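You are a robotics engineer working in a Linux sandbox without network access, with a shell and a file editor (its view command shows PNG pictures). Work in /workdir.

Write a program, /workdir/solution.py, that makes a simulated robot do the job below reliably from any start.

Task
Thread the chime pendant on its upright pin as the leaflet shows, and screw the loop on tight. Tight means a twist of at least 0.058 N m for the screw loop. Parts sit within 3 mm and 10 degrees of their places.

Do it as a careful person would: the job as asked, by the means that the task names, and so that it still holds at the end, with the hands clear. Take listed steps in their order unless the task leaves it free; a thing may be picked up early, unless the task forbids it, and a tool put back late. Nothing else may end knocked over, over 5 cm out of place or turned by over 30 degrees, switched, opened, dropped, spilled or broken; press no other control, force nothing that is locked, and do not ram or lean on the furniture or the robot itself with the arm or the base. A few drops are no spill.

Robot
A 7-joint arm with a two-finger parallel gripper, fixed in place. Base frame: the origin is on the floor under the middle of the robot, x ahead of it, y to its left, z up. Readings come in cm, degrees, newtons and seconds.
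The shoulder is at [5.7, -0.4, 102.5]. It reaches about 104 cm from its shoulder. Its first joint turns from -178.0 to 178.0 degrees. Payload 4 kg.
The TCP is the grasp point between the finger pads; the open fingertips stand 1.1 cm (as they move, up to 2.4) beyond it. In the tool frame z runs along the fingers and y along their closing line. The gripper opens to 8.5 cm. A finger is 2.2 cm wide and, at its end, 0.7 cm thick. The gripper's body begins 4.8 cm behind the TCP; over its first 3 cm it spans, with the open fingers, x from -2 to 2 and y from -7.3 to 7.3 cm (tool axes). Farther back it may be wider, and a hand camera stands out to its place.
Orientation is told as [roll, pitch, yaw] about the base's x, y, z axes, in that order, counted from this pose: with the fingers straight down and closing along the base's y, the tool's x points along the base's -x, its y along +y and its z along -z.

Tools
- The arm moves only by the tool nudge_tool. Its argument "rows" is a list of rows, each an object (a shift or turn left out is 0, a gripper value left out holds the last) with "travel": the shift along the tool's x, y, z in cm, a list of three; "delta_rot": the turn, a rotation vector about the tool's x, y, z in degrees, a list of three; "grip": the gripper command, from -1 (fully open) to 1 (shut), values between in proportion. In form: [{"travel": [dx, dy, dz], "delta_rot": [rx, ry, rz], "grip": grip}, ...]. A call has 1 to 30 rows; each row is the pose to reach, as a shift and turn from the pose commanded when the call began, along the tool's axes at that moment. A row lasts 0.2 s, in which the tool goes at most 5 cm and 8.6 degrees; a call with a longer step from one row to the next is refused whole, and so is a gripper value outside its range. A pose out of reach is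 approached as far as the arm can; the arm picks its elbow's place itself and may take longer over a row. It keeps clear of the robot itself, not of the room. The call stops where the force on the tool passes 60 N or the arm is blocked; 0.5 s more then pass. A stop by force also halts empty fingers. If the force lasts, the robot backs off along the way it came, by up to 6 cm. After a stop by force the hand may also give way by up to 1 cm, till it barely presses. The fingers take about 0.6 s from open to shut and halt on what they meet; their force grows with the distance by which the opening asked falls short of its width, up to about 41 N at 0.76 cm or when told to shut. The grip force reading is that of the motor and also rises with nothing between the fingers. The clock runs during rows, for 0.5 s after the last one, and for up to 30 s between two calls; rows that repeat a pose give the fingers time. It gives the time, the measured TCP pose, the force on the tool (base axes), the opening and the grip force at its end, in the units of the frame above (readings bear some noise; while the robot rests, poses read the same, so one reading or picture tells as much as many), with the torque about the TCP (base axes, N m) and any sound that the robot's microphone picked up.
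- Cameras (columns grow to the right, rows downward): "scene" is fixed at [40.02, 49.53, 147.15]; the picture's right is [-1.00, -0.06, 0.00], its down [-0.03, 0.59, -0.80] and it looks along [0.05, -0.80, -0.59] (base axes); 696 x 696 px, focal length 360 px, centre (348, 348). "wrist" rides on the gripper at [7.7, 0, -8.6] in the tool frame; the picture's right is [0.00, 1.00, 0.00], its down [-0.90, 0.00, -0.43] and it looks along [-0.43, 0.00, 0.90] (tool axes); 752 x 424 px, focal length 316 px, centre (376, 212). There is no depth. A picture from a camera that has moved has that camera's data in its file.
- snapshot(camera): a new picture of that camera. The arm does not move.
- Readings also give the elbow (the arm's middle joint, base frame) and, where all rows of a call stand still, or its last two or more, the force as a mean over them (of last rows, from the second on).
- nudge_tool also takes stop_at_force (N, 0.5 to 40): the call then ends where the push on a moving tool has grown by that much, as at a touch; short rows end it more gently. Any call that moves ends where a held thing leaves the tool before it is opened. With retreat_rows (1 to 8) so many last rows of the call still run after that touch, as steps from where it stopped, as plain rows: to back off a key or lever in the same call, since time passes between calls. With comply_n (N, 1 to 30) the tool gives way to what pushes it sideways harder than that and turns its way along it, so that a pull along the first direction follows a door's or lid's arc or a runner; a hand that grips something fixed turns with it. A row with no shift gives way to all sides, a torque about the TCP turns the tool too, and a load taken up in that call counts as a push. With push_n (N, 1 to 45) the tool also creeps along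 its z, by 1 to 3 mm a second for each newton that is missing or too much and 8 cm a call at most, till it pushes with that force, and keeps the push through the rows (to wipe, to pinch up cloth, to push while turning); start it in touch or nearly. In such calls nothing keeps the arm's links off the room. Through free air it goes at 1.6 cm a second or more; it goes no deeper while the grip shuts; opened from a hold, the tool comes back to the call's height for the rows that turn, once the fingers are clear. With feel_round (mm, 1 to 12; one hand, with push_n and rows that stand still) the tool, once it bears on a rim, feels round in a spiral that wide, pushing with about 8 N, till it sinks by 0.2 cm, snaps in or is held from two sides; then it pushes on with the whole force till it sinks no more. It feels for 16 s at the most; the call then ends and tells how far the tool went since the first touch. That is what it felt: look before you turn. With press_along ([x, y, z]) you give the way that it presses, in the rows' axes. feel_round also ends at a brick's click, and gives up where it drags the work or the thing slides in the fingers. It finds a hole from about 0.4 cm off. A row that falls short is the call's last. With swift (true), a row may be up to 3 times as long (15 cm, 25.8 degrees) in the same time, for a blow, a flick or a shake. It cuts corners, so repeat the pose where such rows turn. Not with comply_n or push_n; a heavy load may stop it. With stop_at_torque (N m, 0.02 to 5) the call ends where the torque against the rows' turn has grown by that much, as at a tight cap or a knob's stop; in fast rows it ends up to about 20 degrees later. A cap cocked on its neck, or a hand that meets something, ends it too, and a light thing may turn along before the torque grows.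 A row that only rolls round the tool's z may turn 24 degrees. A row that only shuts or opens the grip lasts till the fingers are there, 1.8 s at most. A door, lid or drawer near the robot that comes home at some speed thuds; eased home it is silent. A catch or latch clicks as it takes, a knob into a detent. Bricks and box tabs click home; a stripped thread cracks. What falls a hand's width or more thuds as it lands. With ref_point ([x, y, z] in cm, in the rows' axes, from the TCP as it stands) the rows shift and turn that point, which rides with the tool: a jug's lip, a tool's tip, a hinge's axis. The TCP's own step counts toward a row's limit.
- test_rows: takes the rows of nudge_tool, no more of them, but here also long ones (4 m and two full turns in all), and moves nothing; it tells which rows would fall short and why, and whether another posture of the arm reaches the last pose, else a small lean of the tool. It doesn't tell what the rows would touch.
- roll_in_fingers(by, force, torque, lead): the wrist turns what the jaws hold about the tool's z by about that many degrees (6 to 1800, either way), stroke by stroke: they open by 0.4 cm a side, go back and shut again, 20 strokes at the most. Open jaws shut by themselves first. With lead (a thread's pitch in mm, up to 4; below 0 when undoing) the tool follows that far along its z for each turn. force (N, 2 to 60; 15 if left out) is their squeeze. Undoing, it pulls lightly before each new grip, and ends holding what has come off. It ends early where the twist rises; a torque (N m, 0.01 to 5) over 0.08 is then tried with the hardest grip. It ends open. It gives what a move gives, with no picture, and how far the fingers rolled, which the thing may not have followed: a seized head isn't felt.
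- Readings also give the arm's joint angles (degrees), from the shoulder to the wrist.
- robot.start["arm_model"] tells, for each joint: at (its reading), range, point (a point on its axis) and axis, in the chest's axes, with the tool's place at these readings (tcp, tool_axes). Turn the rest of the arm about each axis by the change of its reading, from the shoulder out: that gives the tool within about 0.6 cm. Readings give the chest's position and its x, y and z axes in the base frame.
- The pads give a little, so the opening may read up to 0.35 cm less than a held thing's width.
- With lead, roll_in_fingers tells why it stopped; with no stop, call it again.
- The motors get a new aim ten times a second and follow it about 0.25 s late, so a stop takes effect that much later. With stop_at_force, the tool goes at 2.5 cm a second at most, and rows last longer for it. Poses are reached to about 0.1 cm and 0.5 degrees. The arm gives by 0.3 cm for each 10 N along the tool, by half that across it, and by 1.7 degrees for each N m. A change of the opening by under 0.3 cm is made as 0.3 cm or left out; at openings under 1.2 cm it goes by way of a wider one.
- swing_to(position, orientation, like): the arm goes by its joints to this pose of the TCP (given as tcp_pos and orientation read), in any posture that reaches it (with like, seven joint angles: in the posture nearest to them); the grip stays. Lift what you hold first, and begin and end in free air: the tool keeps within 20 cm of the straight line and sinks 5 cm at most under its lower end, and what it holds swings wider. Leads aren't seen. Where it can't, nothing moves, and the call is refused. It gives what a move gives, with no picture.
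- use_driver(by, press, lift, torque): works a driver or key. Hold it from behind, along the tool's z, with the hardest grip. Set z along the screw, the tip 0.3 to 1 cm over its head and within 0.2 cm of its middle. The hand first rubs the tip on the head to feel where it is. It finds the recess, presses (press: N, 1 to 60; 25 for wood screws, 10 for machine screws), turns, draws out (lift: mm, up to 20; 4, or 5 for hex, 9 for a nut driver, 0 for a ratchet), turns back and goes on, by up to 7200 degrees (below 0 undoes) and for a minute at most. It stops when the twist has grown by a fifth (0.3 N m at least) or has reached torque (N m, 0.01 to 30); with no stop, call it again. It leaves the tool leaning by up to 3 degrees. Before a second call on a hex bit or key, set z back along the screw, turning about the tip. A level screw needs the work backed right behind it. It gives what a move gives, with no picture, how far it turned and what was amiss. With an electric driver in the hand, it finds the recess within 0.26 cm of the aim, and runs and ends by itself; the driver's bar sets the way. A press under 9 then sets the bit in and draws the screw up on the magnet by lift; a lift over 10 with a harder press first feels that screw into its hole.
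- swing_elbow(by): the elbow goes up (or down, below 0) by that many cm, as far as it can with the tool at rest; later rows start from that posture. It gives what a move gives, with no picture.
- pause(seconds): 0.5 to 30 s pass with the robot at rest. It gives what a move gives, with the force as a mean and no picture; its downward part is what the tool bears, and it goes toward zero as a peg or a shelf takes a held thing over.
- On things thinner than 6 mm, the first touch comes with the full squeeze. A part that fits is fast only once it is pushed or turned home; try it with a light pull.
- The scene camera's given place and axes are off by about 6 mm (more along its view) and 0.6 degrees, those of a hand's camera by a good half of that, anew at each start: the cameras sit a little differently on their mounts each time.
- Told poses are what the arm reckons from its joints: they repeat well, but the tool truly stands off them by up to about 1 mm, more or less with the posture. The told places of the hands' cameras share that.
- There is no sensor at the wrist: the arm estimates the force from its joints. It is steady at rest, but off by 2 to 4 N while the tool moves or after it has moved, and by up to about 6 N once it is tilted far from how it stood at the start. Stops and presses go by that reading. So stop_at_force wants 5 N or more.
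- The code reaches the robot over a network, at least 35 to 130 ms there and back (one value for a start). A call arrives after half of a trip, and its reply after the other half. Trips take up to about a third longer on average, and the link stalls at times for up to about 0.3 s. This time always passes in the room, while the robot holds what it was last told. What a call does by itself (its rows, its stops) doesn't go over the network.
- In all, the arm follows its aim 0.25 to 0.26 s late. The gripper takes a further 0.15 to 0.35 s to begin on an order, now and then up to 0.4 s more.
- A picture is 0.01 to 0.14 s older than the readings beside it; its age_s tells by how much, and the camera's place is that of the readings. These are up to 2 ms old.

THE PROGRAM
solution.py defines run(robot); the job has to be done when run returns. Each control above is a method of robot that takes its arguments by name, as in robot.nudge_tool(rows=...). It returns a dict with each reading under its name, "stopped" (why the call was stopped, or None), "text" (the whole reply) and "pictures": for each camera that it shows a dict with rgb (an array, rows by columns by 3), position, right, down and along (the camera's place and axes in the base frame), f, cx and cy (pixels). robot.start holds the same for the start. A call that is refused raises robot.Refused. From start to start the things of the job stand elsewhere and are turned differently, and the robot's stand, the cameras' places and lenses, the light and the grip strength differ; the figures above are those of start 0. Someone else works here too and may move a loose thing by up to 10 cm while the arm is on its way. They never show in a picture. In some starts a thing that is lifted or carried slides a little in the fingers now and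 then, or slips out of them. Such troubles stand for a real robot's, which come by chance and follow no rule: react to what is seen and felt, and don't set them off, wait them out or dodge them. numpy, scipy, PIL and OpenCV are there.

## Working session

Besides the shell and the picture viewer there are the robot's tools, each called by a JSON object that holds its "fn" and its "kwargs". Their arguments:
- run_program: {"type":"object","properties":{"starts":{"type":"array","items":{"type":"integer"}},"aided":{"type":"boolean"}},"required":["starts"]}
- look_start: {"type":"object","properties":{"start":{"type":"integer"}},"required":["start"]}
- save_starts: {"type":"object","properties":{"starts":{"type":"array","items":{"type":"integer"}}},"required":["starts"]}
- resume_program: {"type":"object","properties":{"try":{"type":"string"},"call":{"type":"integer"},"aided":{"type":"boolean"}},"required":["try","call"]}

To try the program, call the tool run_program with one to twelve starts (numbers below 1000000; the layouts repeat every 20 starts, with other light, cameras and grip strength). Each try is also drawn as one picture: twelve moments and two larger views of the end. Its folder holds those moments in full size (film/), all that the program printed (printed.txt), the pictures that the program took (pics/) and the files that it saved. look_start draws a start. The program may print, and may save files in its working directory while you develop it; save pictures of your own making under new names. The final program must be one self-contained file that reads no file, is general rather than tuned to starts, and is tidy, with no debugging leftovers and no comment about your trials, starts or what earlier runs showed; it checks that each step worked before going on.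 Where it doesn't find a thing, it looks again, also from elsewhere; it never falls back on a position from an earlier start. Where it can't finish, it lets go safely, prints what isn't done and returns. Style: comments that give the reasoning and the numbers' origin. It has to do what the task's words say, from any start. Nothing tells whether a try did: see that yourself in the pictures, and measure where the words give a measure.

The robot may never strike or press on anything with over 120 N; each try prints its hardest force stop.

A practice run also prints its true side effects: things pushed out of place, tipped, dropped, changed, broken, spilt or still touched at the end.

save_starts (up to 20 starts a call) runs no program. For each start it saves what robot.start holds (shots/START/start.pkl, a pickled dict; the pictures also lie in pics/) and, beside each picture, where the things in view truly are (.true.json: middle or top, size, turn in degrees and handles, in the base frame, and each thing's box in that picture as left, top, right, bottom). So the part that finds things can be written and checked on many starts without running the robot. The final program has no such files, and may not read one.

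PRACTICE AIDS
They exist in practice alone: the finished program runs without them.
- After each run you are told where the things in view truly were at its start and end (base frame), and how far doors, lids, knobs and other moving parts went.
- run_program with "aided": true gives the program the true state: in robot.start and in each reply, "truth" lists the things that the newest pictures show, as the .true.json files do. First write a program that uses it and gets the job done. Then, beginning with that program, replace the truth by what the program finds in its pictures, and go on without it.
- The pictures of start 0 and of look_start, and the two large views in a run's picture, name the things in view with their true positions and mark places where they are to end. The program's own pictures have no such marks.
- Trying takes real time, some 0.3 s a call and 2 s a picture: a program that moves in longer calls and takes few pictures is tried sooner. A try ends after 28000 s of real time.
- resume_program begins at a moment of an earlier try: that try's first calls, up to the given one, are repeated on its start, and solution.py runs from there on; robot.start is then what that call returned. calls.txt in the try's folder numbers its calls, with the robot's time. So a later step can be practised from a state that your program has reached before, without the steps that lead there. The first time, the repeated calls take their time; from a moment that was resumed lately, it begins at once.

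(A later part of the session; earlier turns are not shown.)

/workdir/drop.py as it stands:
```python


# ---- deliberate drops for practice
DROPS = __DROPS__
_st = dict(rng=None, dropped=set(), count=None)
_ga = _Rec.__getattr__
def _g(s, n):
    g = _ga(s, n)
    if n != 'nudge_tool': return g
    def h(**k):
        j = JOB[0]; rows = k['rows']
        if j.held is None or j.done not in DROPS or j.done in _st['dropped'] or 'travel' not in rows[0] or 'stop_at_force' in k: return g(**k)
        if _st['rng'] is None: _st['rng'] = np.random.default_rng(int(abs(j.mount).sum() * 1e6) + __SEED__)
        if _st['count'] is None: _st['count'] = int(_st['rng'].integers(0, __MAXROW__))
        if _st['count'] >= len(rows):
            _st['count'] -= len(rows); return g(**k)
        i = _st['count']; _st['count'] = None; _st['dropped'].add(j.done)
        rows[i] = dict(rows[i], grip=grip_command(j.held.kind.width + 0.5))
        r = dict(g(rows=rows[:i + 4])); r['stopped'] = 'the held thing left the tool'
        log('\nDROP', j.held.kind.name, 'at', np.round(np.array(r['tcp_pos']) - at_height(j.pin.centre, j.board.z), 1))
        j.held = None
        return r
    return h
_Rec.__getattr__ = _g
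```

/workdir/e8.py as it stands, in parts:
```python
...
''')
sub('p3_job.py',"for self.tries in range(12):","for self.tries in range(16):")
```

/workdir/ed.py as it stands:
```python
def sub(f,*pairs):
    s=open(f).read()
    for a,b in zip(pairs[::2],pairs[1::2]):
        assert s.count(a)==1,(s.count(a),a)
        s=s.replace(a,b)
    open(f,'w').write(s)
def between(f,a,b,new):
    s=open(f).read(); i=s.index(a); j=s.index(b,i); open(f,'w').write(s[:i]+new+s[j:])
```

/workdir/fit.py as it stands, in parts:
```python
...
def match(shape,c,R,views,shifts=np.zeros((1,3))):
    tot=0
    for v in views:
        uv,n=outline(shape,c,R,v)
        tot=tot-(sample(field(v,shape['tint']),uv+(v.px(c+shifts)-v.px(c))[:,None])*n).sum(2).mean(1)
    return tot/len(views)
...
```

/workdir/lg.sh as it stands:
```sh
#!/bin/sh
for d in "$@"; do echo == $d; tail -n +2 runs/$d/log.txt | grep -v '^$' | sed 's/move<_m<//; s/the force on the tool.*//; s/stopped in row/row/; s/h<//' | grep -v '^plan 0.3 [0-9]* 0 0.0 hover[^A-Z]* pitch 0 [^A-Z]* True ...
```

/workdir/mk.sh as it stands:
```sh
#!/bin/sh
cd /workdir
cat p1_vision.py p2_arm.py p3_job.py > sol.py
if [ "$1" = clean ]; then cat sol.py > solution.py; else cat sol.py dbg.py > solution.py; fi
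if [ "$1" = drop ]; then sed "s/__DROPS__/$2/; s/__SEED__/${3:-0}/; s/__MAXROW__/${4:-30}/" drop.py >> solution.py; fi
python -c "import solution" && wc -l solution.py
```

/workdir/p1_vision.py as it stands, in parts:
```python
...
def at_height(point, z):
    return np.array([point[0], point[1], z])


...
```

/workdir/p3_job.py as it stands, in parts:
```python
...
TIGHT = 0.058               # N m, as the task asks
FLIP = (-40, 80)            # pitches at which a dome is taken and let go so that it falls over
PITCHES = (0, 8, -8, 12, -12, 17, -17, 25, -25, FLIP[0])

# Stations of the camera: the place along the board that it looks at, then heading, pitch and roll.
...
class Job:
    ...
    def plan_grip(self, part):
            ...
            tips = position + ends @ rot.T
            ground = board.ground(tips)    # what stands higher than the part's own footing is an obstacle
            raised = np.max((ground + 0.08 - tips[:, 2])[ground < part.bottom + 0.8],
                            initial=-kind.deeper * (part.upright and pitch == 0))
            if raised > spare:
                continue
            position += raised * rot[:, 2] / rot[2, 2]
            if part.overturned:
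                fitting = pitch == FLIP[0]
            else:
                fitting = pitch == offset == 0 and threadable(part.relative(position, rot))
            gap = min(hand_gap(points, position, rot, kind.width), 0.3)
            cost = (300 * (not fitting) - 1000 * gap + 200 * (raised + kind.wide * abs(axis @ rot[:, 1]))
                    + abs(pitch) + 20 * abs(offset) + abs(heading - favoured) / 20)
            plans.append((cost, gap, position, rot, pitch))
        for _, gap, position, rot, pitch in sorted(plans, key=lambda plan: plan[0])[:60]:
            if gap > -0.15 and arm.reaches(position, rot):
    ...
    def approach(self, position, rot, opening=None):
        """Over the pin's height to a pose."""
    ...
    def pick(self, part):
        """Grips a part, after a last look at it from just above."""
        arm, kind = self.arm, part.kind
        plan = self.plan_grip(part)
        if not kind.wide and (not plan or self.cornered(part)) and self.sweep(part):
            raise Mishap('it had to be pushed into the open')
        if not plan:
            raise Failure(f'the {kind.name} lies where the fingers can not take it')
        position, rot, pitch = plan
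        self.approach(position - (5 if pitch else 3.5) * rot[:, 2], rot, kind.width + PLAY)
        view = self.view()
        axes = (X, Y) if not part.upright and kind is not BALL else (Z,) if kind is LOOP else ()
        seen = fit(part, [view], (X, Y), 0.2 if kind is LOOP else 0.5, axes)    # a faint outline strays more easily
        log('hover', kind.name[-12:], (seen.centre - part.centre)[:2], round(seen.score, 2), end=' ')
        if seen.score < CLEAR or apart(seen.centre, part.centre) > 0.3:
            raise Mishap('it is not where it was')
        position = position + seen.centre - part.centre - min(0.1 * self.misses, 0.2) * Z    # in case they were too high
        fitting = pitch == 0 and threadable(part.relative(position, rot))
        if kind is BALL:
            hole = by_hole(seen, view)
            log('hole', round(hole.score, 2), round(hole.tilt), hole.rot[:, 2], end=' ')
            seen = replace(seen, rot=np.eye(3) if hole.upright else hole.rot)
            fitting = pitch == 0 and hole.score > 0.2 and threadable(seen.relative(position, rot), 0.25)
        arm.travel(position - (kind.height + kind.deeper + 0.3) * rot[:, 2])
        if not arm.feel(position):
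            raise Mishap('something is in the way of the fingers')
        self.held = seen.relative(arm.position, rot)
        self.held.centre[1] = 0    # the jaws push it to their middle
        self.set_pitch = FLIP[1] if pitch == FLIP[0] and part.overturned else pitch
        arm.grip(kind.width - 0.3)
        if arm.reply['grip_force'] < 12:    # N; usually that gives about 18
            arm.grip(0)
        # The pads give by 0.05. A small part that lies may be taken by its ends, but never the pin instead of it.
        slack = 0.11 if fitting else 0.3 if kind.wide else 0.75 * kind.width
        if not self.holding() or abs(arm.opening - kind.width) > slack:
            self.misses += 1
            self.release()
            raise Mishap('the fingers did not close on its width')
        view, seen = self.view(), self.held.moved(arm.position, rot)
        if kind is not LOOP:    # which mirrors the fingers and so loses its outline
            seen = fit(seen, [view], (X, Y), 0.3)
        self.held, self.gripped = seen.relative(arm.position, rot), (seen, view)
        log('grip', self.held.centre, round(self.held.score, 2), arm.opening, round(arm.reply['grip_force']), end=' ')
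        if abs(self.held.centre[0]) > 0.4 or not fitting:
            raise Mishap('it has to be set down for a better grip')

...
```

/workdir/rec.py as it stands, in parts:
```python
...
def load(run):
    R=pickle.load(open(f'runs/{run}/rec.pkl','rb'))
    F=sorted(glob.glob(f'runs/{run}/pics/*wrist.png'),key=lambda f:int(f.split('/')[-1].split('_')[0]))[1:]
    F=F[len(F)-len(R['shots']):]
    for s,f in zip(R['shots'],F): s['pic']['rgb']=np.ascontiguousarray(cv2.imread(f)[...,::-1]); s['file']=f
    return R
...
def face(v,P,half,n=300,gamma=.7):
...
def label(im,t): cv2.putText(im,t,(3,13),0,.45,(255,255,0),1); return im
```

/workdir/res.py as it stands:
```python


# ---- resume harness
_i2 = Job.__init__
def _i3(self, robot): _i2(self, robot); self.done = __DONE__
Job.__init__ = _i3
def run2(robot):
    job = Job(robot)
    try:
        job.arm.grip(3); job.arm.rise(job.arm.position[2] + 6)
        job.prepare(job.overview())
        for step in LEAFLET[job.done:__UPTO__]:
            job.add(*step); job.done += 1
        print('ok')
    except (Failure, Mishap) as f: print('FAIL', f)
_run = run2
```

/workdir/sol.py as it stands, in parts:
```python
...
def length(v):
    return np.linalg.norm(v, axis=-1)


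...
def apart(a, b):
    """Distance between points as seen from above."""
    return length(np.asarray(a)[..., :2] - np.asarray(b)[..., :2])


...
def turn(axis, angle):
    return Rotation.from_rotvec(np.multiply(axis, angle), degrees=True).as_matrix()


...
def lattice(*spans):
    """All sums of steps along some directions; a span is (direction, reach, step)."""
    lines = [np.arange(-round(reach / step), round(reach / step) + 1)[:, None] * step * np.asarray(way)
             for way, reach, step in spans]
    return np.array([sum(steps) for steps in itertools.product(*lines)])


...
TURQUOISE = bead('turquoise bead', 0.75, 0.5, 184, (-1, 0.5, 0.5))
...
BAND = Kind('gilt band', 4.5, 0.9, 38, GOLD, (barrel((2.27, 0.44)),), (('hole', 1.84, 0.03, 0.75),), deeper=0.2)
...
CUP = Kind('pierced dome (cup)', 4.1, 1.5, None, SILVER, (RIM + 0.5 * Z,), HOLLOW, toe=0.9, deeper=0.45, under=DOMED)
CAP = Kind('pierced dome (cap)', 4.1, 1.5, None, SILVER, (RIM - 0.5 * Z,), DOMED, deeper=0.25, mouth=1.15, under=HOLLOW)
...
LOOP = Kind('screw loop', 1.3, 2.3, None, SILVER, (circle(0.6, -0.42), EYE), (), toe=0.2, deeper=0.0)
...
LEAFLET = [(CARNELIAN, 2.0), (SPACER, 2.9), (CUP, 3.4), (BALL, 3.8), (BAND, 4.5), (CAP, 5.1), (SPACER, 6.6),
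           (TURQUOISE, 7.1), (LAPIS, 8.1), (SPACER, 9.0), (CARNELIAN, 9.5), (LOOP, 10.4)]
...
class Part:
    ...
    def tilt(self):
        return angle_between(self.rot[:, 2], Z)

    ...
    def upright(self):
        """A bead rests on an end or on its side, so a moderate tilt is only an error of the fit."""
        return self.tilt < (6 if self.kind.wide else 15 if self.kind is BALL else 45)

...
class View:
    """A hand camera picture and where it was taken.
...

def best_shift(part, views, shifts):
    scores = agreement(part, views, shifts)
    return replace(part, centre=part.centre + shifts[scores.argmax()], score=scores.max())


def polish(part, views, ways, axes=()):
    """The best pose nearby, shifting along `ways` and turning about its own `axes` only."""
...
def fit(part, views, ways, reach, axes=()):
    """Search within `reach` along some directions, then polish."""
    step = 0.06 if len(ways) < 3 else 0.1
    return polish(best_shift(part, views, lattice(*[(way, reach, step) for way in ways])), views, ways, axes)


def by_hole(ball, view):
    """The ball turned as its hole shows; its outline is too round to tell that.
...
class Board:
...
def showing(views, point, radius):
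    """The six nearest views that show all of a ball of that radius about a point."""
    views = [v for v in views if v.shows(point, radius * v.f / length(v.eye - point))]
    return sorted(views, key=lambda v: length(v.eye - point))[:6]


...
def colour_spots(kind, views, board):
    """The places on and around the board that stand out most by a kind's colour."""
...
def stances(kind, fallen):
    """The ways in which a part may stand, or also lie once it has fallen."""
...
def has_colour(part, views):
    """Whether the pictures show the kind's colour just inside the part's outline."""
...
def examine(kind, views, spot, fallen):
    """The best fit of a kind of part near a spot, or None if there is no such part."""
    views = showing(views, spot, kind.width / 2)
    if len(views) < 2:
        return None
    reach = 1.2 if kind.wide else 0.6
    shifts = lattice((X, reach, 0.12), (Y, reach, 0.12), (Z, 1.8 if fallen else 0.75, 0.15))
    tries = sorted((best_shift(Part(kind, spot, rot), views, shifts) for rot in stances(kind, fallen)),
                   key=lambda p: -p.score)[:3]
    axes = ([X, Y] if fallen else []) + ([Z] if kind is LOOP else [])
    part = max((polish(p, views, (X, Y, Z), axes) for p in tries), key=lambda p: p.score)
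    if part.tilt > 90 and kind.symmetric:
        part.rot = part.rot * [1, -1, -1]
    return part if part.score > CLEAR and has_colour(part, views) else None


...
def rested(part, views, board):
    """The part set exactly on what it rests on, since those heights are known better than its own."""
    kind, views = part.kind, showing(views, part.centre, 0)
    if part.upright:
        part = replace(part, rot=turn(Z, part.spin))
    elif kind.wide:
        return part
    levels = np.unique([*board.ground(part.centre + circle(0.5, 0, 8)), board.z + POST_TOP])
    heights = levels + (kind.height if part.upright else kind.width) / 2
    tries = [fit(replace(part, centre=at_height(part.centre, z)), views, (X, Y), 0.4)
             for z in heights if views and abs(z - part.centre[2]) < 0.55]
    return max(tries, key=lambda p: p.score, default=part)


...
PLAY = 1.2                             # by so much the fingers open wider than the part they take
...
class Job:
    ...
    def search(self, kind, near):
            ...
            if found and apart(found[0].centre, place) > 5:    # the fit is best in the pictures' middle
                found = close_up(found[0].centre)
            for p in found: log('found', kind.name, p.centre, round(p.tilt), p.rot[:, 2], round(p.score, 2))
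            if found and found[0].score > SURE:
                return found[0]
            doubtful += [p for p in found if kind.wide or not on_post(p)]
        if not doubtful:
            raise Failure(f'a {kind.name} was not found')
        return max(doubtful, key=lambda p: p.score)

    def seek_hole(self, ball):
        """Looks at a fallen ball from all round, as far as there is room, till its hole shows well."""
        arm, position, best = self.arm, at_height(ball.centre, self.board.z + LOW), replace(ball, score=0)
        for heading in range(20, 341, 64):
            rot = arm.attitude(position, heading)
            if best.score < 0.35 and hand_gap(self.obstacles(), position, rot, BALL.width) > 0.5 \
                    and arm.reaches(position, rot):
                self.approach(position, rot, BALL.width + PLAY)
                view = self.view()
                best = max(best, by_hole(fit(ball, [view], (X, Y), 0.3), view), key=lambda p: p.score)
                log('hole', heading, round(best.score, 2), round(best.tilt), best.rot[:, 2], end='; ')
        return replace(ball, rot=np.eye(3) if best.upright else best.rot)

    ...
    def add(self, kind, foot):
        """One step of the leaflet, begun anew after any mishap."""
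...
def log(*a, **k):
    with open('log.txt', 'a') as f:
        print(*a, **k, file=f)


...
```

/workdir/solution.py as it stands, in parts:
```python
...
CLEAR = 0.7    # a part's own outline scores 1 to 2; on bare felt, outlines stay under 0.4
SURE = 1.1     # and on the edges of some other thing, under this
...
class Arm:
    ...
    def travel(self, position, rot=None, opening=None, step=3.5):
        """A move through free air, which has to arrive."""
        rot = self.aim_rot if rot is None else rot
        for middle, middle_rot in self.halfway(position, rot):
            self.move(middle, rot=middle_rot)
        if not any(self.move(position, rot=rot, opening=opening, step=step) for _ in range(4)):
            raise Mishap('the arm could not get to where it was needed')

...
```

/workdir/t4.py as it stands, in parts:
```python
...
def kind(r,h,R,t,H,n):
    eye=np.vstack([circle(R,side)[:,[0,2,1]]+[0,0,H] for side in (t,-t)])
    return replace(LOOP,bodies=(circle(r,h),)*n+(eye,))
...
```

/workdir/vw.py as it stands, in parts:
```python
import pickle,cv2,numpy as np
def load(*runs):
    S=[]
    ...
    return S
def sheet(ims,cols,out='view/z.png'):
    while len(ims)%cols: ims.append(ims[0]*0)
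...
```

{"fn": "resume_program", "kwargs": {"try": "041_start8", "call": 548, "aided": true}}

```text
start 8: the program ran to its end; ended at 1333 s after 354 calls; force stops 0; side effects: none; picture: runs/044_start8/film.png
truly, at the start (base frame, cm): carnelian bead middle [45.0, 3.0, 92.3], turned -90.0 degrees; fluted spacer middle [45.0, -13.0, 92.1], turned -90.0 degrees; pierced dome middle [54.5, 5.0, 92.6], turned -90.0 degrees; chime ball middle [45.0, 13.5, 92.6], turned -90.0 degrees; gilt band middle [54.5, 13.5, 92.3], turned -90.0 degrees; pierced dome middle [54.5, -15.0, 92.6], turned -90.0 degrees; fluted spacer middle [45.0, -18.2, 92.1], turned -90.0 degrees; turquoise bead middle [50.9, -23.5, 92.4], turned -90.0 degrees; lapis bead middle [45.0, 8.2, 92.3], turned -90.0 degrees; fluted spacer middle [45.0, -23.5, 92.1], turned -90.0 degrees; carnelian bead middle [56.7, -23.5, 92.3], turned -90.0 degrees; screw loop middle [44.3, -5.0, 93.0], turned -90.0 degrees; pendant pin middle [50.5, -5.0, 96.8], turned -90.0 degrees; bead board middle [50.5, -5.0, 91.4], turned -90.0 degrees; pendant leaflet middle [69.5, -4.2, 102.0], turned -90.0 degrees
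truly, at the end (base frame, cm): fluted spacer middle [50.5, -5.0, 94.3], turned -119.0 degrees; pierced dome middle [50.5, -5.0, 95.3], turned -57.0 degrees; chime ball middle [50.5, -5.0, 95.7], turned -85.0 degrees; gilt band middle [50.5, -5.0, 96.2], turned -146.0 degrees; pierced dome middle [49.7, 9.6, 91.9], turned -115.0 degrees; turquoise bead middle [50.9, -23.5, 92.4], turned -90.0 degrees; lapis bead middle [45.0, 8.2, 92.3], turned -90.0 degrees; fluted spacer middle [45.0, -23.5, 92.1], turned -90.0 degrees; screw loop middle [44.3, -5.0, 93.0], turned -90.0 degrees; pendant pin middle [50.5, -5.0, 96.8], turned -90.0 degrees; bead board middle [50.5, -5.0, 91.4], turned -90.0 degrees; pendant leaflet middle [69.5, -4.2, 102.0], turned -90.0 degrees; medium doming die middle [71.0, 22.0, 92.6], turned -90.0 degrees; binding wire spool middle [71.0, -27.5, 92.5], turned -90.0 degrees
pierced dome (cap) -40 90 0 0 True fall 5.8 -> [-0.9  1.5  0.7] 0
pierced dome (cup) -40 58 0 0 True fall 0.1 -> [-0.8  1.7  0.7] 180
pierced dome (cap) -40 95 0 0 True fall 8.3 -> [-1.1  1.5  0.7] 0
pierced dome (cup) -40 58 0 0 True fall 0.1 -> [-0.8  1.8  0.7] 180
pierced dome (cap) -40 90 0 0 True fall 5.9 -> [-0.9  1.5  0.7] 0
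pierced dome (cup) -40 58 0 0 True fall 0.1 -> [-0.8  1.7  0.7] 180
pierced dome (cap) -40 95 0 0 True fall 8.2 -> [-1.   1.6  0.7] 0
pierced dome (cup) -40 58 0.5 0 True fall 0.0 -> [-0.8  1.8  0.7] 180
pierced dome (cap) -40 90 0.5 0 True fall 6.3 -> [-0.8  1.6  0.7] 0
pierced dome (cup) -40 58 0.5 0 True fall 0.1 -> [-0.7  1.8  0.7] 180
pierced dome (cap) -40 95 0.5 0 True fall 8.8 -> [-1.   1.7  0.7] 0
pierced dome (cup) -40 58 0 0 True fall 0.1 -> [-0.8  1.7  0.7] 180
pierced dome (cap) -40 87 0 0 True fall 5.3 -> [-0.8  1.6  0.7] 0
```

```bash
cd /workdir; python - <<'E'
from ed import *
sub('p3_job.py',
"""FLIP = (-40, 80)            # pitches at which a dome is taken and let go so that it falls over
PITCHES = (0, 8, -8, 12, -12, 17, -17, 25, -25, FLIP[0])
""",
"""# An overturned dome is taken with the hand pitched as far as the camera's height allows, and let go
# at a pitch at which it falls over. Left on edge it rolls onto its back, so the cap has to turn further.
FLIP_FROM, FLIP_TO = -40, {CUP: 58, CAP: 90}
PITCHES = (0, 8, -8, 12, -12, 17, -17, 25, -25, FLIP_FROM)
""",
"fitting = pitch == FLIP[0]","fitting = pitch == FLIP_FROM",
"self.set_pitch = FLIP[1] if pitch == FLIP[0] and part.overturned else pitch",
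"self.set_pitch = FLIP_TO[kind] if flipping else pitch",
"""        position, rot, pitch = plan
        self.approach(position - (5 if pitch else 3.5) * rot[:, 2], rot, kind.width + PLAY)
""",
"""        position, rot, pitch = plan
        flipping = part.overturned and pitch == FLIP_FROM    # the camera then sees it edge-on, and too poorly
        self.approach(position - (5 if pitch else 3.5) * rot[:, 2], rot, kind.width + PLAY)
""",
"""        seen = fit(part, [view], (X, Y), 0.2 if kind is LOOP else 0.5, axes)    # a faint outline strays more easily
""",
"""        reach = 0.2 if kind is LOOP else 0.5    # a faint outline strays more easily
        seen = part if flipping else fit(part, [view], (X, Y), reach, axes)
""",
"if kind is not LOOP:    # which mirrors the fingers and so loses its outline",
"if not flipping and kind is not LOOP:    # which mirrors the fingers and so loses its outline")
E
./lg.sh 041_start4 | grep -v short | tail -22; cat runs/041_start4/printed.txt | tail -5
```

```text
DROP fluted spacer at [ -5.5 -18.5   6.6]
MISHAP 486 it slipped out of the fingers
found fluted spacer [ 45.01 -13.59  92.17] 0 [0. 0. 1.] 1.72
plan 0.3 80 0 0.0 -0.45 hover luted spacer [0.01 0.01] 1.56 grip [-0.06 -0.03  1.79] 1.41 1.4 17 slide -0.02 pitch 0 tip [ 0.03 -0.    0.  ] 1.1 slide 0.00 slide -0.02 seat [ 0.    0.   -0.09] 0 1.18 True
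plan 0.3 20 0 0.0 -0.3 hover rquoise bead [-0.03  0.01] 1.63 grip [-0.06 -0.07  1.76] 1.12 1.48 19 
DROP turquoise bead at [  0.4 -18.5   6.6]
MISHAP 534 it slipped out of the fingers
found turquoise bead [ 50.12 -12.8   91.97] 89 [ 0.7  -0.71  0.01] 1.32
plan 0.3 129 0 0.75 0.0 hover rquoise bead [-0.01  0.08] 1.4 grip [ 0.8  -0.04  1.92] 1.07 1.51 18 
MISHAP 557 it has to be set down for a better grip
found turquoise bead [49.74 17.1  91.72] 0 [0. 0. 1.] 1.24
plan 0.3 140 0 0.0 -0.02 hover rquoise bead [-0.12  0.03] 1.38 grip [-0.07 -0.02  2.04] 1.26 1.56 18 slide -0.02 pitch 0 tip [0.04 0.01 0.  ] 1.17   stop 596 feel<thread<add [50.62, 4.91, 104.86] [-1.2, 0.8, 2.3] 1.56 row 6: 
  stop 598 feel<thread<add [50.57, 4.89, 104.82] [-2.4, 1.6, 1.6] 1.56 row 7: 
MISHAP 598 it met the tip of the pin
found turquoise bead [50.58 18.69 91.72] 0 [0. 0. 1.] 1.2
plan 0.3 20 0 0.0 -0.02 hover rquoise bead [0.02 0.03] 1.19 grip [-0.05 -0.07  2.03] 1.01 1.51 19 slide -0.02 pitch 0 tip [0.03 0.   0.  ] 1.2   stop 639 feel<thread<add [50.54, 4.85, 104.82] [-1.6, 0.6, 1.8] 1.51 row 6: 
  stop 641 feel<thread<add [50.43, 4.86, 104.39] [-2.4, 1.3, 2.0] 0.99 row 7: the held thing left the tool; the commande
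MISHAP 641 it slipped out of the fingers
seat [0.   0.   0.92] 0 -0.13 False
seat [0.   0.   2.69] 0 0.1 False
seat [0.   0.   1.49] 0 -0.11 False
seat [0.   0.   2.58] 0 0.42 False
Step 8, turquoise bead: it slipped out of the fingers.
Step 8, turquoise bead: it has to be set down for a better grip.
Step 8, turquoise bead: it met the tip of the pin.
Step 8, turquoise bead: it slipped out of the fingers.
Stopped: a turquoise bead was not found. Not done: turquoise bead, lapis bead, fluted spacer, carnelian bead, screw loop
```

```bash
cd /workdir; cat > u28.py <<'E'
from rec import *
from sol import *
import sys
R=load('041_start4')
board=Board(*R['board'])
S=[s for s in R['shots'] if 557<s['call']<640]
ims=[]
for s in S:
    v=View(s['pic'],R['mount'],R['drift'],board.balance)
    P=np.array([49.74,17.1,91.72]) if s['call']<600 else np.array([50.58,18.69,91.72])
    print(s['call'],s['name'])
    if 'thread' in s['name'] or 'overview' in s['name']: continue
    im,to=face(v,P,1.6,220); ims.append(label(im,str(s['call'])))
sheet(ims,6)
E
python u28.py
```

```text
569 picture<overview<check_board<next_part<add
571 picture<tour<look<close_up<search<next_part<add
573 picture<tour<look<close_up<search<next_part<add
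575 picture<tour<look<close_up<search<next_part<add
577 picture<tour<look<close_up<search<next_part<add
583 picture<view<pick<add
587 picture<view<pick<add
593 picture<view<thread<add
609 picture<overview<check_board<next_part<add
611 picture<tour<look<close_up<search<next_part<add
613 picture<tour<look<close_up<search<next_part<add
615 picture<tour<look<close_up<search<next_part<add
617 picture<tour<look<close_up<search<next_part<add
623 picture<view<pick<add
627 picture<view<pick<add
633 picture<view<thread<add
```

View /workdir/view/z.png

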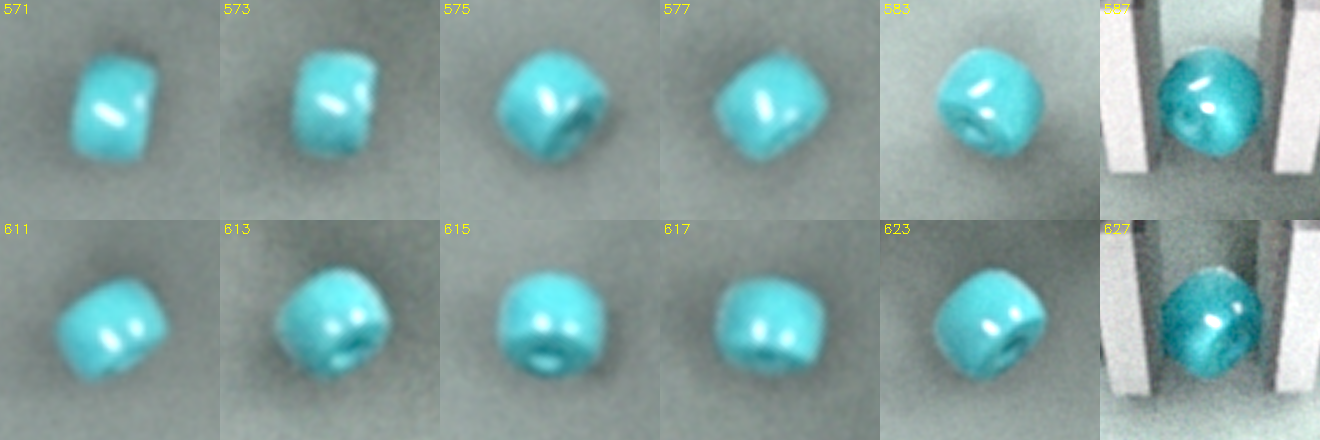

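```bash
cd /workdir; ./mk.sh; cat > u29.py <<'E'
from rec import *
from sol import *
import sys
R=load('041_start4')
board=Board(*R['board'])
for calls in ((571,573,575,577),(611,613,615,617)):
    views=[View(s['pic'],R['mount'],R['drift'],board.balance) for s in R['shots'] if s['call'] in calls]
    kind=TURQUOISE
    for spot in colour_spots(kind,views,board)[:1]:
        print('spot',spot)
        vs=showing(views,spot,.75); print(len(vs))
        shifts = lattice((X, .6, 0.12), (Y, .6, 0.12), (Z, 1.8, 0.15))
        tries = sorted((best_shift(Part(kind, spot, rot), vs, shifts) for rot in stances(kind, True)), key=lambda p: -p.score)
        for p in tries[:6]+[t for t in tries if t.tilt>80][:3]:
            q=polish(p,vs,(X,Y,Z),[X,Y]); print(p.centre,round(p.tilt),p.rot[:,2],round(p.score,2),'->',q.centre,round(q.tilt),q.rot[:,2],round(q.score,2))
        p=examine(kind,views,spot,True); print(p.centre,p.tilt,p.score); p=rested(p,views,board); print(p.centre,p.tilt,p.score)
E
python u29.py
```

```text
1463 solution.py
spot [49.73 17.02 92.07]
4
[49.73 17.02 91.92] 90 [-0.5   0.87  0.  ] 1.25 -> [49.77 17.05 91.93] 88 [-0.65  0.76  0.03] 1.39
[49.73 17.02 91.92] 90 [ 0.5  -0.87  0.  ] 1.25 -> [49.78 17.06 91.93] 91 [ 0.65 -0.76 -0.02] 1.39
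[49.73 17.02 91.92] 0 [0. 0. 1.] 1.21 -> [49.77 17.11 91.81] 24 [-0.24 -0.33  0.91] 1.4
[49.73 17.02 92.07] 90 [-0.87  0.5   0.  ] 1.2 -> [49.78 17.08 91.88] 86 [-0.66  0.75  0.06] 1.39
[49.73 17.02 92.07] 90 [ 0.87 -0.5   0.  ] 1.2 -> [49.78 17.07 91.89] 92 [ 0.65 -0.76 -0.03] 1.39
[49.85 17.14 91.77] 45 [-0.61 -0.35  0.71] 1.2 -> [49.77 17.12 91.81] 27 [-0.26 -0.37  0.89] 1.41
[49.73 17.02 91.92] 90 [-0.5   0.87  0.  ] 1.25 -> [49.77 17.05 91.93] 88 [-0.65  0.76  0.03] 1.39
[49.73 17.02 91.92] 90 [ 0.5  -0.87  0.  ] 1.25 -> [49.78 17.06 91.93] 91 [ 0.65 -0.76 -0.02] 1.39
[49.73 17.02 92.07] 90 [-0.87  0.5   0.  ] 1.2 -> [49.78 17.08 91.88] 86 [-0.66  0.75  0.06] 1.39
[49.77 17.11 91.81] 24.285796507540123 1.403256490325446
[49.74 17.1  91.72] 0.0 1.2438909704176262
spot [50.53 18.62 92.07]
4
[50.65 18.74 91.77] 45 [-0.61 -0.35  0.71] 1.35 -> [50.6  18.67 91.86] 31 [-0.41 -0.31  0.86] 1.44
[50.53 18.62 92.07] 90 [0. 1. 0.] 1.33 -> [50.59 18.65 91.94] 87 [0.14 0.99 0.06] 1.4
[50.53 18.62 92.07] 90 [-0. -1.  0.] 1.33 -> [50.59 18.65 91.93] 93 [-0.14 -0.99 -0.06] 1.41
[50.65 18.74 91.77] 45 [-0.35 -0.61  0.71] 1.3 -> [50.61 18.67 91.86] 32 [-0.44 -0.3   0.84] 1.44
[50.65 18.62 91.92] 45 [-0.71  0.    0.71] 1.27 -> [50.6  18.67 91.86] 32 [-0.43 -0.31  0.85] 1.44
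[50.65 18.74 91.77] 90 [0.5  0.87 0.  ] 1.24 -> [50.59 18.64 91.95] 87 [0.14 0.99 0.06] 1.4
[50.53 18.62 92.07] 90 [0. 1. 0.] 1.33 -> [50.59 18.65 91.94] 87 [0.14 0.99 0.06] 1.4
[50.53 18.62 92.07] 90 [-0. -1.  0.] 1.33 -> [50.59 18.65 91.93] 93 [-0.14 -0.99 -0.06] 1.41
[50.65 18.74 91.77] 90 [0.5  0.87 0.  ] 1.24 -> [50.59 18.64 91.95] 87 [0.14 0.99 0.06] 1.4
[50.6  18.67 91.86] 31.059748967551894 1.4426212924490667
[50.58 18.69 91.72] 0.0 1.1959824825141752
```

```bash
cd /workdir; cp sol.py sol_prev.py; python - <<'E'
from ed import *
between('p1_vision.py','def stances(','def has_colour(','''def stances(kind, fallen):
    """The ways in which a part may stand, or also lie once it has fallen; one list for each tilt."""
    tilts = [0]
    if fallen:
        tilts += [15, 30, 50, 150, 165, 180] if kind.under else [15, 30, 45] if kind is BAND else [45, 90]
    spins = range(0, 180, 30) if kind is LOOP else [0]
    return [[turn(Z, way) @ turn(Y, tilt) @ turn(Z, spin) for way in (range(0, 360, 30) if tilt % 180 else [0])
             for spin in spins] for tilt in tilts]


''')
E
cat ed.py; grep -n "def has_colour" p1_vision.py
```

```text
def sub(f,*pairs):
    s=open(f).read()
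    for a,b in zip(pairs[::2],pairs[1::2]):
        assert s.count(a)==1,(s.count(a),a)
        s=s.replace(a,b)
    open(f,'w').write(s)
def between(f,a,b,new):
    s=open(f).read(); i=s.index(a); j=s.index(b,i); open(f,'w').write(s[:i]+new+s[j:])
530:def has_colour(part, views):
```

```bash
cd /workdir; python - <<'E'
from ed import *
sub('p1_vision.py','''    tries = sorted((best_shift(Part(kind, spot, rot), views, shifts) for rot in stances(kind, fallen)),
                   key=lambda p: -p.score)[:3]
    axes = ([X, Y] if fallen else []) + ([Z] if kind is LOOP else [])
    part = max((polish(p, views, (X, Y, Z), axes) for p in tries), key=lambda p: p.score)
''','''    tries = [best_of(best_shift(Part(kind, spot, rot), views, shifts) for rot in rots)
             for rots in stances(kind, fallen)]
    axes = ([X, Y] if fallen else []) + ([Z] if kind is LOOP else [])
    fits = [polish(p, views, (X, Y, Z), axes) for p in sorted(tries, key=lambda p: -p.score)[:3]]
    # A bead can't rest at a moderate tilt, so such a fit counts only by how well it does when set upright.
    part = best_of(polish(replace(p, rot=turn(Z, p.spin)), views, (X, Y, Z))
                   if fallen and p.upright and not kind.wide else p for p in fits)
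''',
'''def best_shift(part''','''def best_of(parts):
    return max(parts, key=lambda p: p.score)


def best_shift(part''',
"return max(tries, key=lambda p: p.score, default=part)","return best_of(tries or [part])")
sub('p3_job.py',"return max(doubtful, key=lambda p: p.score)","return best_of(doubtful)",
"best = max(best, by_hole(fit(ball, [view], (X, Y), 0.3), view), key=lambda p: p.score)","best = best_of([best, by_hole(fit(ball, [view], (X, Y), 0.3), view)])")
E
./mk.sh; cat > u30.py <<'E'
import sys,glob,os,re
from rec import *
import sol as N, sol_prev as O
from multiprocessing import Pool
def one(run):
    out=[]
    try: R=load(run)
    except Exception as e: return out
    if R.get('board') is None: return out
    groups=[];cur=[]
    for s in R['shots']:
        if 'close_up' in s['name'] and (not cur or s['call']-cur[-1]['call']<=4): cur.append(s)
        else:
            if len(cur)>=3: groups.append(cur)
            cur=[s] if 'close_up' in s['name'] else []
    founds=[np.array(list(map(float,m.split()))) for m in re.findall(r'found [a-z ()]+\[([^\]]*)\]',open(f'runs/{run}/log.txt').read())]
    for g in groups[:12]:
        g=g[:7]; res=[]
        for M in (O,N):
            board=M.Board(*R['board']); kind=M.LEAFLET[g[0]['step']][0]
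            views=[M.View(s['pic'],R['mount'],R['drift'],board.balance) for s in g]
            spots=[p for p in M.colour_spots(kind,views,board) if any(M.apart(p,f)<1 for f in founds)]
            if not spots: break
            p=M.examine(kind,views,spots[0],True)
            res.append(p and M.rested(p,views,board))
        if len(res)==2 and res[0]:
            T=[t for s in g for t in (s['truth'] or []) if N.apart(t['centre'],res[0].centre)<.6]
            f=lambda p: p and (round(p.tilt),round(p.score,2))
            diff = res[1] is None or abs(res[0].tilt-res[1].tilt)>8 or N.length(res[0].centre-res[1].centre)>.15
            out.append((diff,run,g[0]['call'],kind.name,res[0].centre.round(2).tolist(),f(res[0]),f(res[1]),T[0]['tilt'] if T else None))
    return out
runs=[r.split('/')[1] for r in sorted(glob.glob('runs/0[2-4]*/rec.pkl')) if int(r[5:8])>=22 and int(r[5:8])<42]
with Pool(os.cpu_count()) as P: res=sum(P.map(one,runs,1),[])
pickle.dump(res,open('u30.pkl','wb'))
print(len(res))
for r in res:
    if r[0]: print(*r[1:])
E
nproc; time python u30.py
```

```text
1470 solution.py
2
Still running in the background as job /tmp/bash_jobs.1000/aab4e6ec5f80 (pid 10987).
```

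```bash
tail -25 /tmp/bash_jobs.1000/aab4e6ec5f80/stderr; cat /tmp/bash_jobs.1000/aab4e6ec5f80/stdout
```

```text
  File "/workdir/u30.py", line 21, in one
    views=[M.View(s['pic'],R['mount'],R['drift'],board.balance) for s in g]
           ~~~~~~^^^^^^^^^^^^^^^^^^^^^^^^^^^^^^^^^^^^^^^^^^^^^^
  File "/workdir/sol_prev.py", line 222, in __init__
    self.rgb, self.fields = np.float32(picture['rgb'] * balance), {}
                                       ~~~~~~~^^^^^^^
KeyError: 'rgb'
"""

The above exception was the direct cause of the following exception:

Traceback (most recent call last):
  File "/workdir/u30.py", line 33, in <module>
    with Pool(os.cpu_count()) as P: res=sum(P.map(one,runs,1),[])
                                            ~~~~~^^^^^^^^^^^^
KeyError: 'rgb'

real	17m16.473s
user	30m46.484s
sys	1m27.139s
1470 solution.py
2
```

```bash
cd /workdir; python - <<'E'
from ed import *
sub('u30.py',"if R.get('board') is None: return out","if R.get('board') is None or not all('rgb' in s['pic'] for s in R['shots']): return out",
"    return out\nruns=","    for r in out: print('DIFF' if r[0] else 'same',*r[1:],flush=True)\n    return out\nruns=",
"for r in sorted(glob.glob('runs/0[2-4]*/rec.pkl')) if","for r in sorted(glob.glob('runs/0[2-4]*/rec.pkl'))[::-1] if")
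E
cp sol.py sol_new.py; sed -i 's/import sol as N/import sol_new as N/' u30.py; nohup python u30.py > u30.txt 2>&1 &
./mk.sh; sed 's/__DONE__/5/; s/__UPTO__/7/' res.py | sed 's/job.arm.grip(3)/job.arm.grip(5)/' >> solution.py
```

```text
1470 solution.py
```

{"fn": "resume_program", "kwargs": {"try": "041_start8", "call": 548}}

```text
start 8: the program ran to its end; ended at 1089 s after 127 calls; force stops 0; side effects: none; picture: runs/045_start8/film.png
truly, at the start (base frame, cm): carnelian bead middle [45.0, 3.0, 92.3], turned -90.0 degrees; fluted spacer middle [45.0, -13.0, 92.1], turned -90.0 degrees; pierced dome middle [54.5, 5.0, 92.6], turned -90.0 degrees; chime ball middle [45.0, 13.5, 92.6], turned -90.0 degrees; gilt band middle [54.5, 13.5, 92.3], turned -90.0 degrees; pierced dome middle [54.5, -15.0, 92.6], turned -90.0 degrees; fluted spacer middle [45.0, -18.2, 92.1], turned -90.0 degrees; turquoise bead middle [50.9, -23.5, 92.4], turned -90.0 degrees; lapis bead middle [45.0, 8.2, 92.3], turned -90.0 degrees; fluted spacer middle [45.0, -23.5, 92.1], turned -90.0 degrees; carnelian bead middle [56.7, -23.5, 92.3], turned -90.0 degrees; screw loop middle [44.3, -5.0, 93.0], turned -90.0 degrees; pendant pin middle [50.5, -5.0, 96.8], turned -90.0 degrees; bead board middle [50.5, -5.0, 91.4], turned -90.0 degrees; pendant leaflet middle [69.5, -4.2, 102.0], turned -90.0 degrees
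truly, at the end (base frame, cm): fluted spacer middle [50.5, -5.0, 94.3], turned -119.0 degrees; pierced dome middle [50.5, -5.0, 95.3], turned -57.0 degrees; chime ball middle [50.5, -5.0, 95.7], turned -85.0 degrees; gilt band middle [50.5, -5.0, 96.2], turned -146.0 degrees; pierced dome middle [53.6, -15.8, 92.9], turned 9.0 degrees; fluted spacer middle [45.0, -18.2, 92.1], turned -90.0 degrees; turquoise bead middle [50.9, -23.5, 92.4], turned -90.0 degrees; lapis bead middle [45.0, 8.2, 92.3], turned -90.0 degrees; fluted spacer middle [45.0, -23.5, 92.1], turned -90.0 degrees; carnelian bead middle [56.7, -23.5, 92.3], turned -90.0 degrees; screw loop middle [44.3, -5.0, 93.0], turned -90.0 degrees; pendant pin middle [50.5, -5.0, 96.8], turned -90.0 degrees; bead board middle [50.5, -5.0, 91.4], turned -90.0 degrees; pendant leaflet middle [69.5, -4.2, 102.0], turned -90.0 degrees; binding wire spool middle [71.0, -27.5, 92.5], turned -90.0 degrees; silver ring middle [69.3, -36.3, 90.6], turned -90.0 degrees
Step 6, pierced dome (cap): it moved in the fingers.
FAIL a pierced dome (cap) was not found
```

```bash
cd /workdir; ./lg.sh 045_start8 | grep -v short; grep -c same u30.txt; grep DIFF u30.txt
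```

```text
== 045_start8
plan 0.3 20 0 0.0 -0.25 hover d dome (cap) [0.11 0.02] 0.85 grip [-0.19 -0.05  1.37] 0.75 4.09 18 slide 0.00 pitch 0 tip [-0.06 -0.06  0.  ] 1.13 slide 0.20 
MISHAP 46 it moved in the fingers
  stop 51 feel<put_down<recover<add<run2 [53.41, -16.18, 94.58] [1.9, -0.6, 0.3] 4.09 row 6: 
  stop 53 feel<put_down<recover<add<run2 [53.46, -16.17, 94.6] [1.0, -0.9, 1.8] 4.09 row 5: 
46
DIFF 041_start4 571 turquoise bead [49.74, 17.1, 91.72] (0, np.float64(1.24)) (88, np.float64(1.38)) 90
```

```bash
cd /workdir; python - <<'E'
import re,glob,numpy as np,collections
D=collections.defaultdict(list)
for f in sorted(glob.glob('runs/0[2-4]*/log.txt')):
    if int(f[5:8])<26: continue
    for m in re.finditer(r'plan \S+ \S+ (\S+) \S+ (?:\S+ )?hover ([a-z ()]+) \[[^\]]*\] (\S+)',open(f).read()):
        D[m[2],m[1]=='0'].append(float(m[3]))
for k,v in sorted(D.items()): print(k,len(v),np.sort(v)[:12],np.median(v))
E
grep -c same u30.txt; grep DIFF u30.txt
```

```text
('chime ball', False) 2 [1.4 1.7] 1.5499999999999998
('chime ball', True) 68 [1.38 1.48 1.56 1.56 1.58 1.59 1.59 1.6  1.6  1.6  1.61 1.61] 1.68
('d dome (cap)', False) 19 [0.69 0.69 0.75 0.77 0.78 0.79 0.88 0.89 0.95 0.97 1.03 1.2 ] 0.97
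('d dome (cap)', True) 66 [0.85 1.3  1.36 1.38 1.41 1.43 1.44 1.45 1.46 1.47 1.48 1.49] 1.61
('d dome (cup)', False) 8 [1.39 1.67 1.7  1.81 1.95 2.06 2.08 2.27] 1.88
('d dome (cup)', True) 72 [0.09 1.42 1.43 1.43 1.44 1.44 1.44 1.45 1.46 1.46 1.47 1.47] 1.57
('gilt band', False) 5 [1.91 2.21 2.26 2.35 2.37] 2.26
('gilt band', True) 74 [0.1  2.18 2.2  2.23 2.23 2.26 2.27 2.28 2.29 2.29 2.29 2.29] 2.4
('lapis bead', False) 3 [1.47 1.71 1.75] 1.71
('lapis bead', True) 53 [0.16 1.7  1.71 1.71 1.72 1.72 1.72 1.72 1.73 1.74 1.75 1.75] 1.78
('luted spacer', False) 34 [0.81 0.86 0.88 0.9  0.9  1.16 1.26 1.28 1.37 1.37 1.38 1.39] 1.495
('luted spacer', True) 197 [0.16 0.54 0.84 0.93 0.94 1.11 1.15 1.35 1.56 1.58 1.63 1.65] 1.77
('rnelian bead', False) 7 [1.22 1.25 1.67 1.67 1.74 1.77 1.79] 1.67
('rnelian bead', True) 121 [1.51 1.52 1.56 1.6  1.6  1.61 1.61 1.62 1.62 1.62 1.63 1.64] 1.73
('rquoise bead', False) 1 [1.76] 1.76
('rquoise bead', True) 69 [1.19 1.38 1.4  1.55 1.62 1.63 1.64 1.64 1.64 1.65 1.66 1.66] 1.72
('screw loop', False) 2 [1.22 1.71] 1.4649999999999999
('screw loop', True) 51 [0.26 0.74 0.75 0.8  0.8  0.81 0.83 0.84 0.86 0.87 0.89 0.93] 1.07
62
DIFF 041_start4 571 turquoise bead [49.74, 17.1, 91.72] (0, np.float64(1.24)) (88, np.float64(1.38)) 90
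DIFF 040_start5 325 chime ball [57.79, 14.27, 92.0] (18, np.float64(1.43)) (67, np.float64(1.5)) 114
DIFF 040_start5 383 chime ball [55.61, 17.78, 92.0] (59, np.float64(1.39)) (18, np.float64(1.41)) 114
```

```bash
cd /workdir; python - <<'E'
from ed import *
sub('p3_job.py',"if seen.score < CLEAR or apart(seen.centre, part.centre) > 0.3:","if seen.score < (SURE if kind.wide and pitch == 0 else CLEAR) or apart(seen.centre, part.centre) > 0.3:")
E
./mk.sh; sed 's/__DONE__/5/; s/__UPTO__/7/' res.py | sed 's/job.arm.grip(3)/job.arm.grip(5)/' >> solution.py
```

```text
1470 solution.py
```

{"fn": "resume_program", "kwargs": {"try": "041_start8", "call": 548}}

```text
start 8: the program ran to its end; ended at 1065 s after 133 calls; force stops 0; side effects: none; picture: runs/046_start8/film.png
truly, at the start (base frame, cm): carnelian bead middle [45.0, 3.0, 92.3], turned -90.0 degrees; fluted spacer middle [45.0, -13.0, 92.1], turned -90.0 degrees; pierced dome middle [54.5, 5.0, 92.6], turned -90.0 degrees; chime ball middle [45.0, 13.5, 92.6], turned -90.0 degrees; gilt band middle [54.5, 13.5, 92.3], turned -90.0 degrees; pierced dome middle [54.5, -15.0, 92.6], turned -90.0 degrees; fluted spacer middle [45.0, -18.2, 92.1], turned -90.0 degrees; turquoise bead middle [50.9, -23.5, 92.4], turned -90.0 degrees; lapis bead middle [45.0, 8.2, 92.3], turned -90.0 degrees; fluted spacer middle [45.0, -23.5, 92.1], turned -90.0 degrees; carnelian bead middle [56.7, -23.5, 92.3], turned -90.0 degrees; screw loop middle [44.3, -5.0, 93.0], turned -90.0 degrees; pendant pin middle [50.5, -5.0, 96.8], turned -90.0 degrees; bead board middle [50.5, -5.0, 91.4], turned -90.0 degrees; pendant leaflet middle [69.5, -4.2, 102.0], turned -90.0 degrees
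truly, at the end (base frame, cm): carnelian bead middle [50.5, -5.0, 93.6], turned 67.0 degrees; fluted spacer middle [50.5, -5.0, 94.3], turned -119.0 degrees; pierced dome middle [50.5, -5.0, 95.3], turned -57.0 degrees; chime ball middle [50.5, -5.0, 95.7], turned -85.0 degrees; gilt band middle [50.5, -5.0, 96.2], turned -146.0 degrees; pierced dome middle [50.5, -5.0, 97.0], turned -125.0 degrees; fluted spacer middle [50.5, -5.0, 98.0], turned 2.0 degrees; turquoise bead middle [50.9, -23.5, 92.4], turned -90.0 degrees; lapis bead middle [45.0, 8.2, 92.3], turned -90.0 degrees; fluted spacer middle [45.0, -23.5, 92.1], turned -90.0 degrees; screw loop middle [44.3, -5.0, 93.0], turned -90.0 degrees; pendant pin middle [50.5, -5.0, 96.8], turned -90.0 degrees; bead board middle [50.5, -5.0, 91.4], turned -90.0 degrees; pendant leaflet middle [69.5, -4.2, 102.0], turned -90.0 degrees; binding wire spool middle [71.0, -27.5, 92.5], turned -90.0 degrees; silver ring middle [69.3, -36.3, 90.6], turned -90.0 degrees
Step 6, pierced dome (cap): it is not where it was.
Step 6, pierced dome (cap): it has to be set down for a better grip.
ok
```

```bash
cd /workdir; ./lg.sh 046_start8 | grep -v short; grep -c same u30.txt; grep DIFF u30.txt
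```

```text
== 046_start8
plan 0.3 20 0 0.0 -0.25 hover d dome (cap) [0.11 0.01] 0.88 
MISHAP 31 it is not where it was
found pierced dome (cap) [51.58  5.26 91.96] 179 [ 0.01  0.01 -1.  ] 1.37
plan 0.3 319 -40 -0.0 -0.0 hover d dome (cap) [0. 0.] 1.37 grip [0.23 0.   2.19] 1.37 4.12 18 
MISHAP 56 it has to be set down for a better grip
found pierced dome (cap) [49.41 13.82 91.97] 0 [0. 0. 1.] 1.26
plan 0.3 140 0 0.0 -0.02 hover d dome (cap) [-0.03 -0.  ] 1.72 grip [-0.02  0.05  1.59] 1.07 4.09 18 slide 0.00 pitch 0 tip [-0.03 -0.04  0.  ] 1.14 slide 0.00 below [ 0.01  0.09 -6.35] 2.3 slide 0.00 seat [-0.07 -0.08  0.  ] 2 1.24 True
plan 0.3 20 0 0.0 -0.45 hover luted spacer [ 0.03 -0.01] 1.69 grip [-0.04  0.04  1.75] 1.59 1.4 17 slide -0.04 pitch 0 tip [-0.01 -0.03  0.  ] 1.12 slide -0.04 slide -0.04 seat [ 0.    0.   -0.16] 0 1.27 True
109
DIFF 041_start4 571 turquoise bead [49.74, 17.1, 91.72] (0, np.float64(1.24)) (88, np.float64(1.38)) 90
DIFF 040_start5 325 chime ball [57.79, 14.27, 92.0] (18, np.float64(1.43)) (67, np.float64(1.5)) 114
DIFF 040_start5 383 chime ball [55.61, 17.78, 92.0] (59, np.float64(1.39)) (18, np.float64(1.41)) 114
```

```bash
cd /workdir; cat > strip.py <<'E'
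import re
s=open('sol.py').read()
s=re.sub(r"def log\(\*a, \*\*k\):\n.*\n.*\n\n\n","",s)
s=''.join(l for l in s.splitlines(True) if not re.match(r"\s*(if seen: |for p in found: )?log\(",l))
open('solution.py','w').write(s)
E
sed -i 's/then cat sol.py > solution.py/then python strip.py/' mk.sh; ./mk.sh clean; grep -n "log(" solution.py; awk 'length>120{print FILENAME":"NR": "length}' solution.py; python -m pyflakes solution.py 2>&1 | head; python - <<'E'
import ast,re
s=open('/workdir/solution.py').read()
t=ast.parse(s)
names=set()
for n in ast.walk(t):
    if isinstance(n,(ast.FunctionDef,ast.ClassDef)): names.add(n.name)
    if isinstance(n,ast.Name) and isinstance(n.ctx,ast.Store): names.add(n.id)
    if isinstance(n,ast.Attribute) and isinstance(n.ctx,ast.Store): names.add(n.attr)
print([n for n in names if len(re.findall(r'\b'+n+r'\b',s))<2])
for f in ast.walk(t):
    if isinstance(f,ast.FunctionDef):
        st={n.id for n in ast.walk(f) if isinstance(n,ast.Name) and isinstance(n.ctx,ast.Store)}|{a.arg for a in f.args.args}
        ld={n.id for n in ast.walk(f) if isinstance(n,ast.Name) and isinstance(n.ctx,ast.Load)}
        if st-ld-{'_','self'}: print(f.name,st-ld)
E
grep -c same u30.txt; grep DIFF u30.txt
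```

```text
1409 solution.py
393:    dark = cv2.morphologyEx(np.log(view.rgb[..., :2].sum(2) + 20), cv2.MORPH_BLACKHAT,
solution.py:505: 124
solution.py:1113: 121
solution.py:1243: 121
python3.13: No module named pyflakes
[]
109
DIFF 041_start4 571 turquoise bead [49.74, 17.1, 91.72] (0, np.float64(1.24)) (88, np.float64(1.38)) 90
DIFF 040_start5 325 chime ball [57.79, 14.27, 92.0] (18, np.float64(1.43)) (67, np.float64(1.5)) 114
DIFF 040_start5 383 chime ball [55.61, 17.78, 92.0] (59, np.float64(1.39)) (18, np.float64(1.41)) 114
```

```bash
cd /workdir; sed -n '505p;1113p;1243p' solution.py; tail -5 u30.txt; pgrep -f u30.py
```

```text
        light = value / (cv2.medianBlur(np.uint8(np.minimum(value, 255)), 61) + np.float32(5))    # against the surroundings
        position = position + seen.centre - part.centre - min(0.1 * self.misses, 0.2) * Z    # in case they were too high
            arm.travel(at_height(self.pin.centre + turn(Z, self.board.yaw) @ Y * np.sign(along) * 7, arm.aim[2]), step=2)
same 034_start54 220 fluted spacer [52.07, -10.5, 91.57] (0, np.float64(1.86)) (0, np.float64(1.86)) 0
same 034_start54 262 fluted spacer [49.56, 10.09, 91.57] (0, np.float64(1.71)) (0, np.float64(1.7)) 0
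same 034_start54 288 fluted spacer [50.09, 8.91, 91.57] (0, np.float64(1.71)) (0, np.float64(1.71)) 180
same 034_start54 424 carnelian bead [47.79, -16.17, 91.77] (0, np.float64(1.61)) (0, np.float64(1.61)) 0
same 034_start54 441 carnelian bead [47.8, -16.16, 91.77] (0, np.float64(1.76)) (0, np.float64(1.76)) 0
11309
11318
11319
```

```bash
cd /workdir; python - <<'E'
from ed import *
sub('p1_vision.py',"""        light = value / (cv2.medianBlur(np.uint8(np.minimum(value, 255)), 61) + np.float32(5))    # against the surroundings
""","""        surroundings = cv2.medianBlur(np.uint8(np.minimum(value, 255)), 61)
        light = value / (surroundings + np.float32(5))
""")
sub('p3_job.py',"""        position = position + seen.centre - part.centre - min(0.1 * self.misses, 0.2) * Z    # in case they were too high
""","""        lower = min(0.1 * self.misses, 0.2)    # in case the fingers were too high
        position = position + seen.centre - part.centre - lower * Z
""","""            arm.travel(at_height(self.pin.centre + turn(Z, self.board.yaw) @ Y * np.sign(along) * 7, arm.aim[2]), step=2)
""","""            beside = self.pin.centre + turn(Z, self.board.yaw) @ Y * np.sign(along) * 7
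            arm.travel(at_height(beside, arm.aim[2]), step=2)
""")
E
./mk.sh clean; awk 'length>120' solution.py; sleep 420; grep -c same u30.txt; grep DIFF u30.txt; pgrep -f u30.py
```

```text
1412 solution.py
201
DIFF 041_start4 571 turquoise bead [49.74, 17.1, 91.72] (0, np.float64(1.24)) (88, np.float64(1.38)) 90
DIFF 040_start5 325 chime ball [57.79, 14.27, 92.0] (18, np.float64(1.43)) (67, np.float64(1.5)) 114
DIFF 040_start5 383 chime ball [55.61, 17.78, 92.0] (59, np.float64(1.39)) (18, np.float64(1.41)) 114
DIFF 033_start52 561 fluted spacer [61.54, 13.53, 91.44] (0, np.float64(0.96)) None None
DIFF 029_start47 548 chime ball [50.11, 2.8, 92.03] (86, np.float64(1.4)) (22, np.float64(1.42)) 90
```

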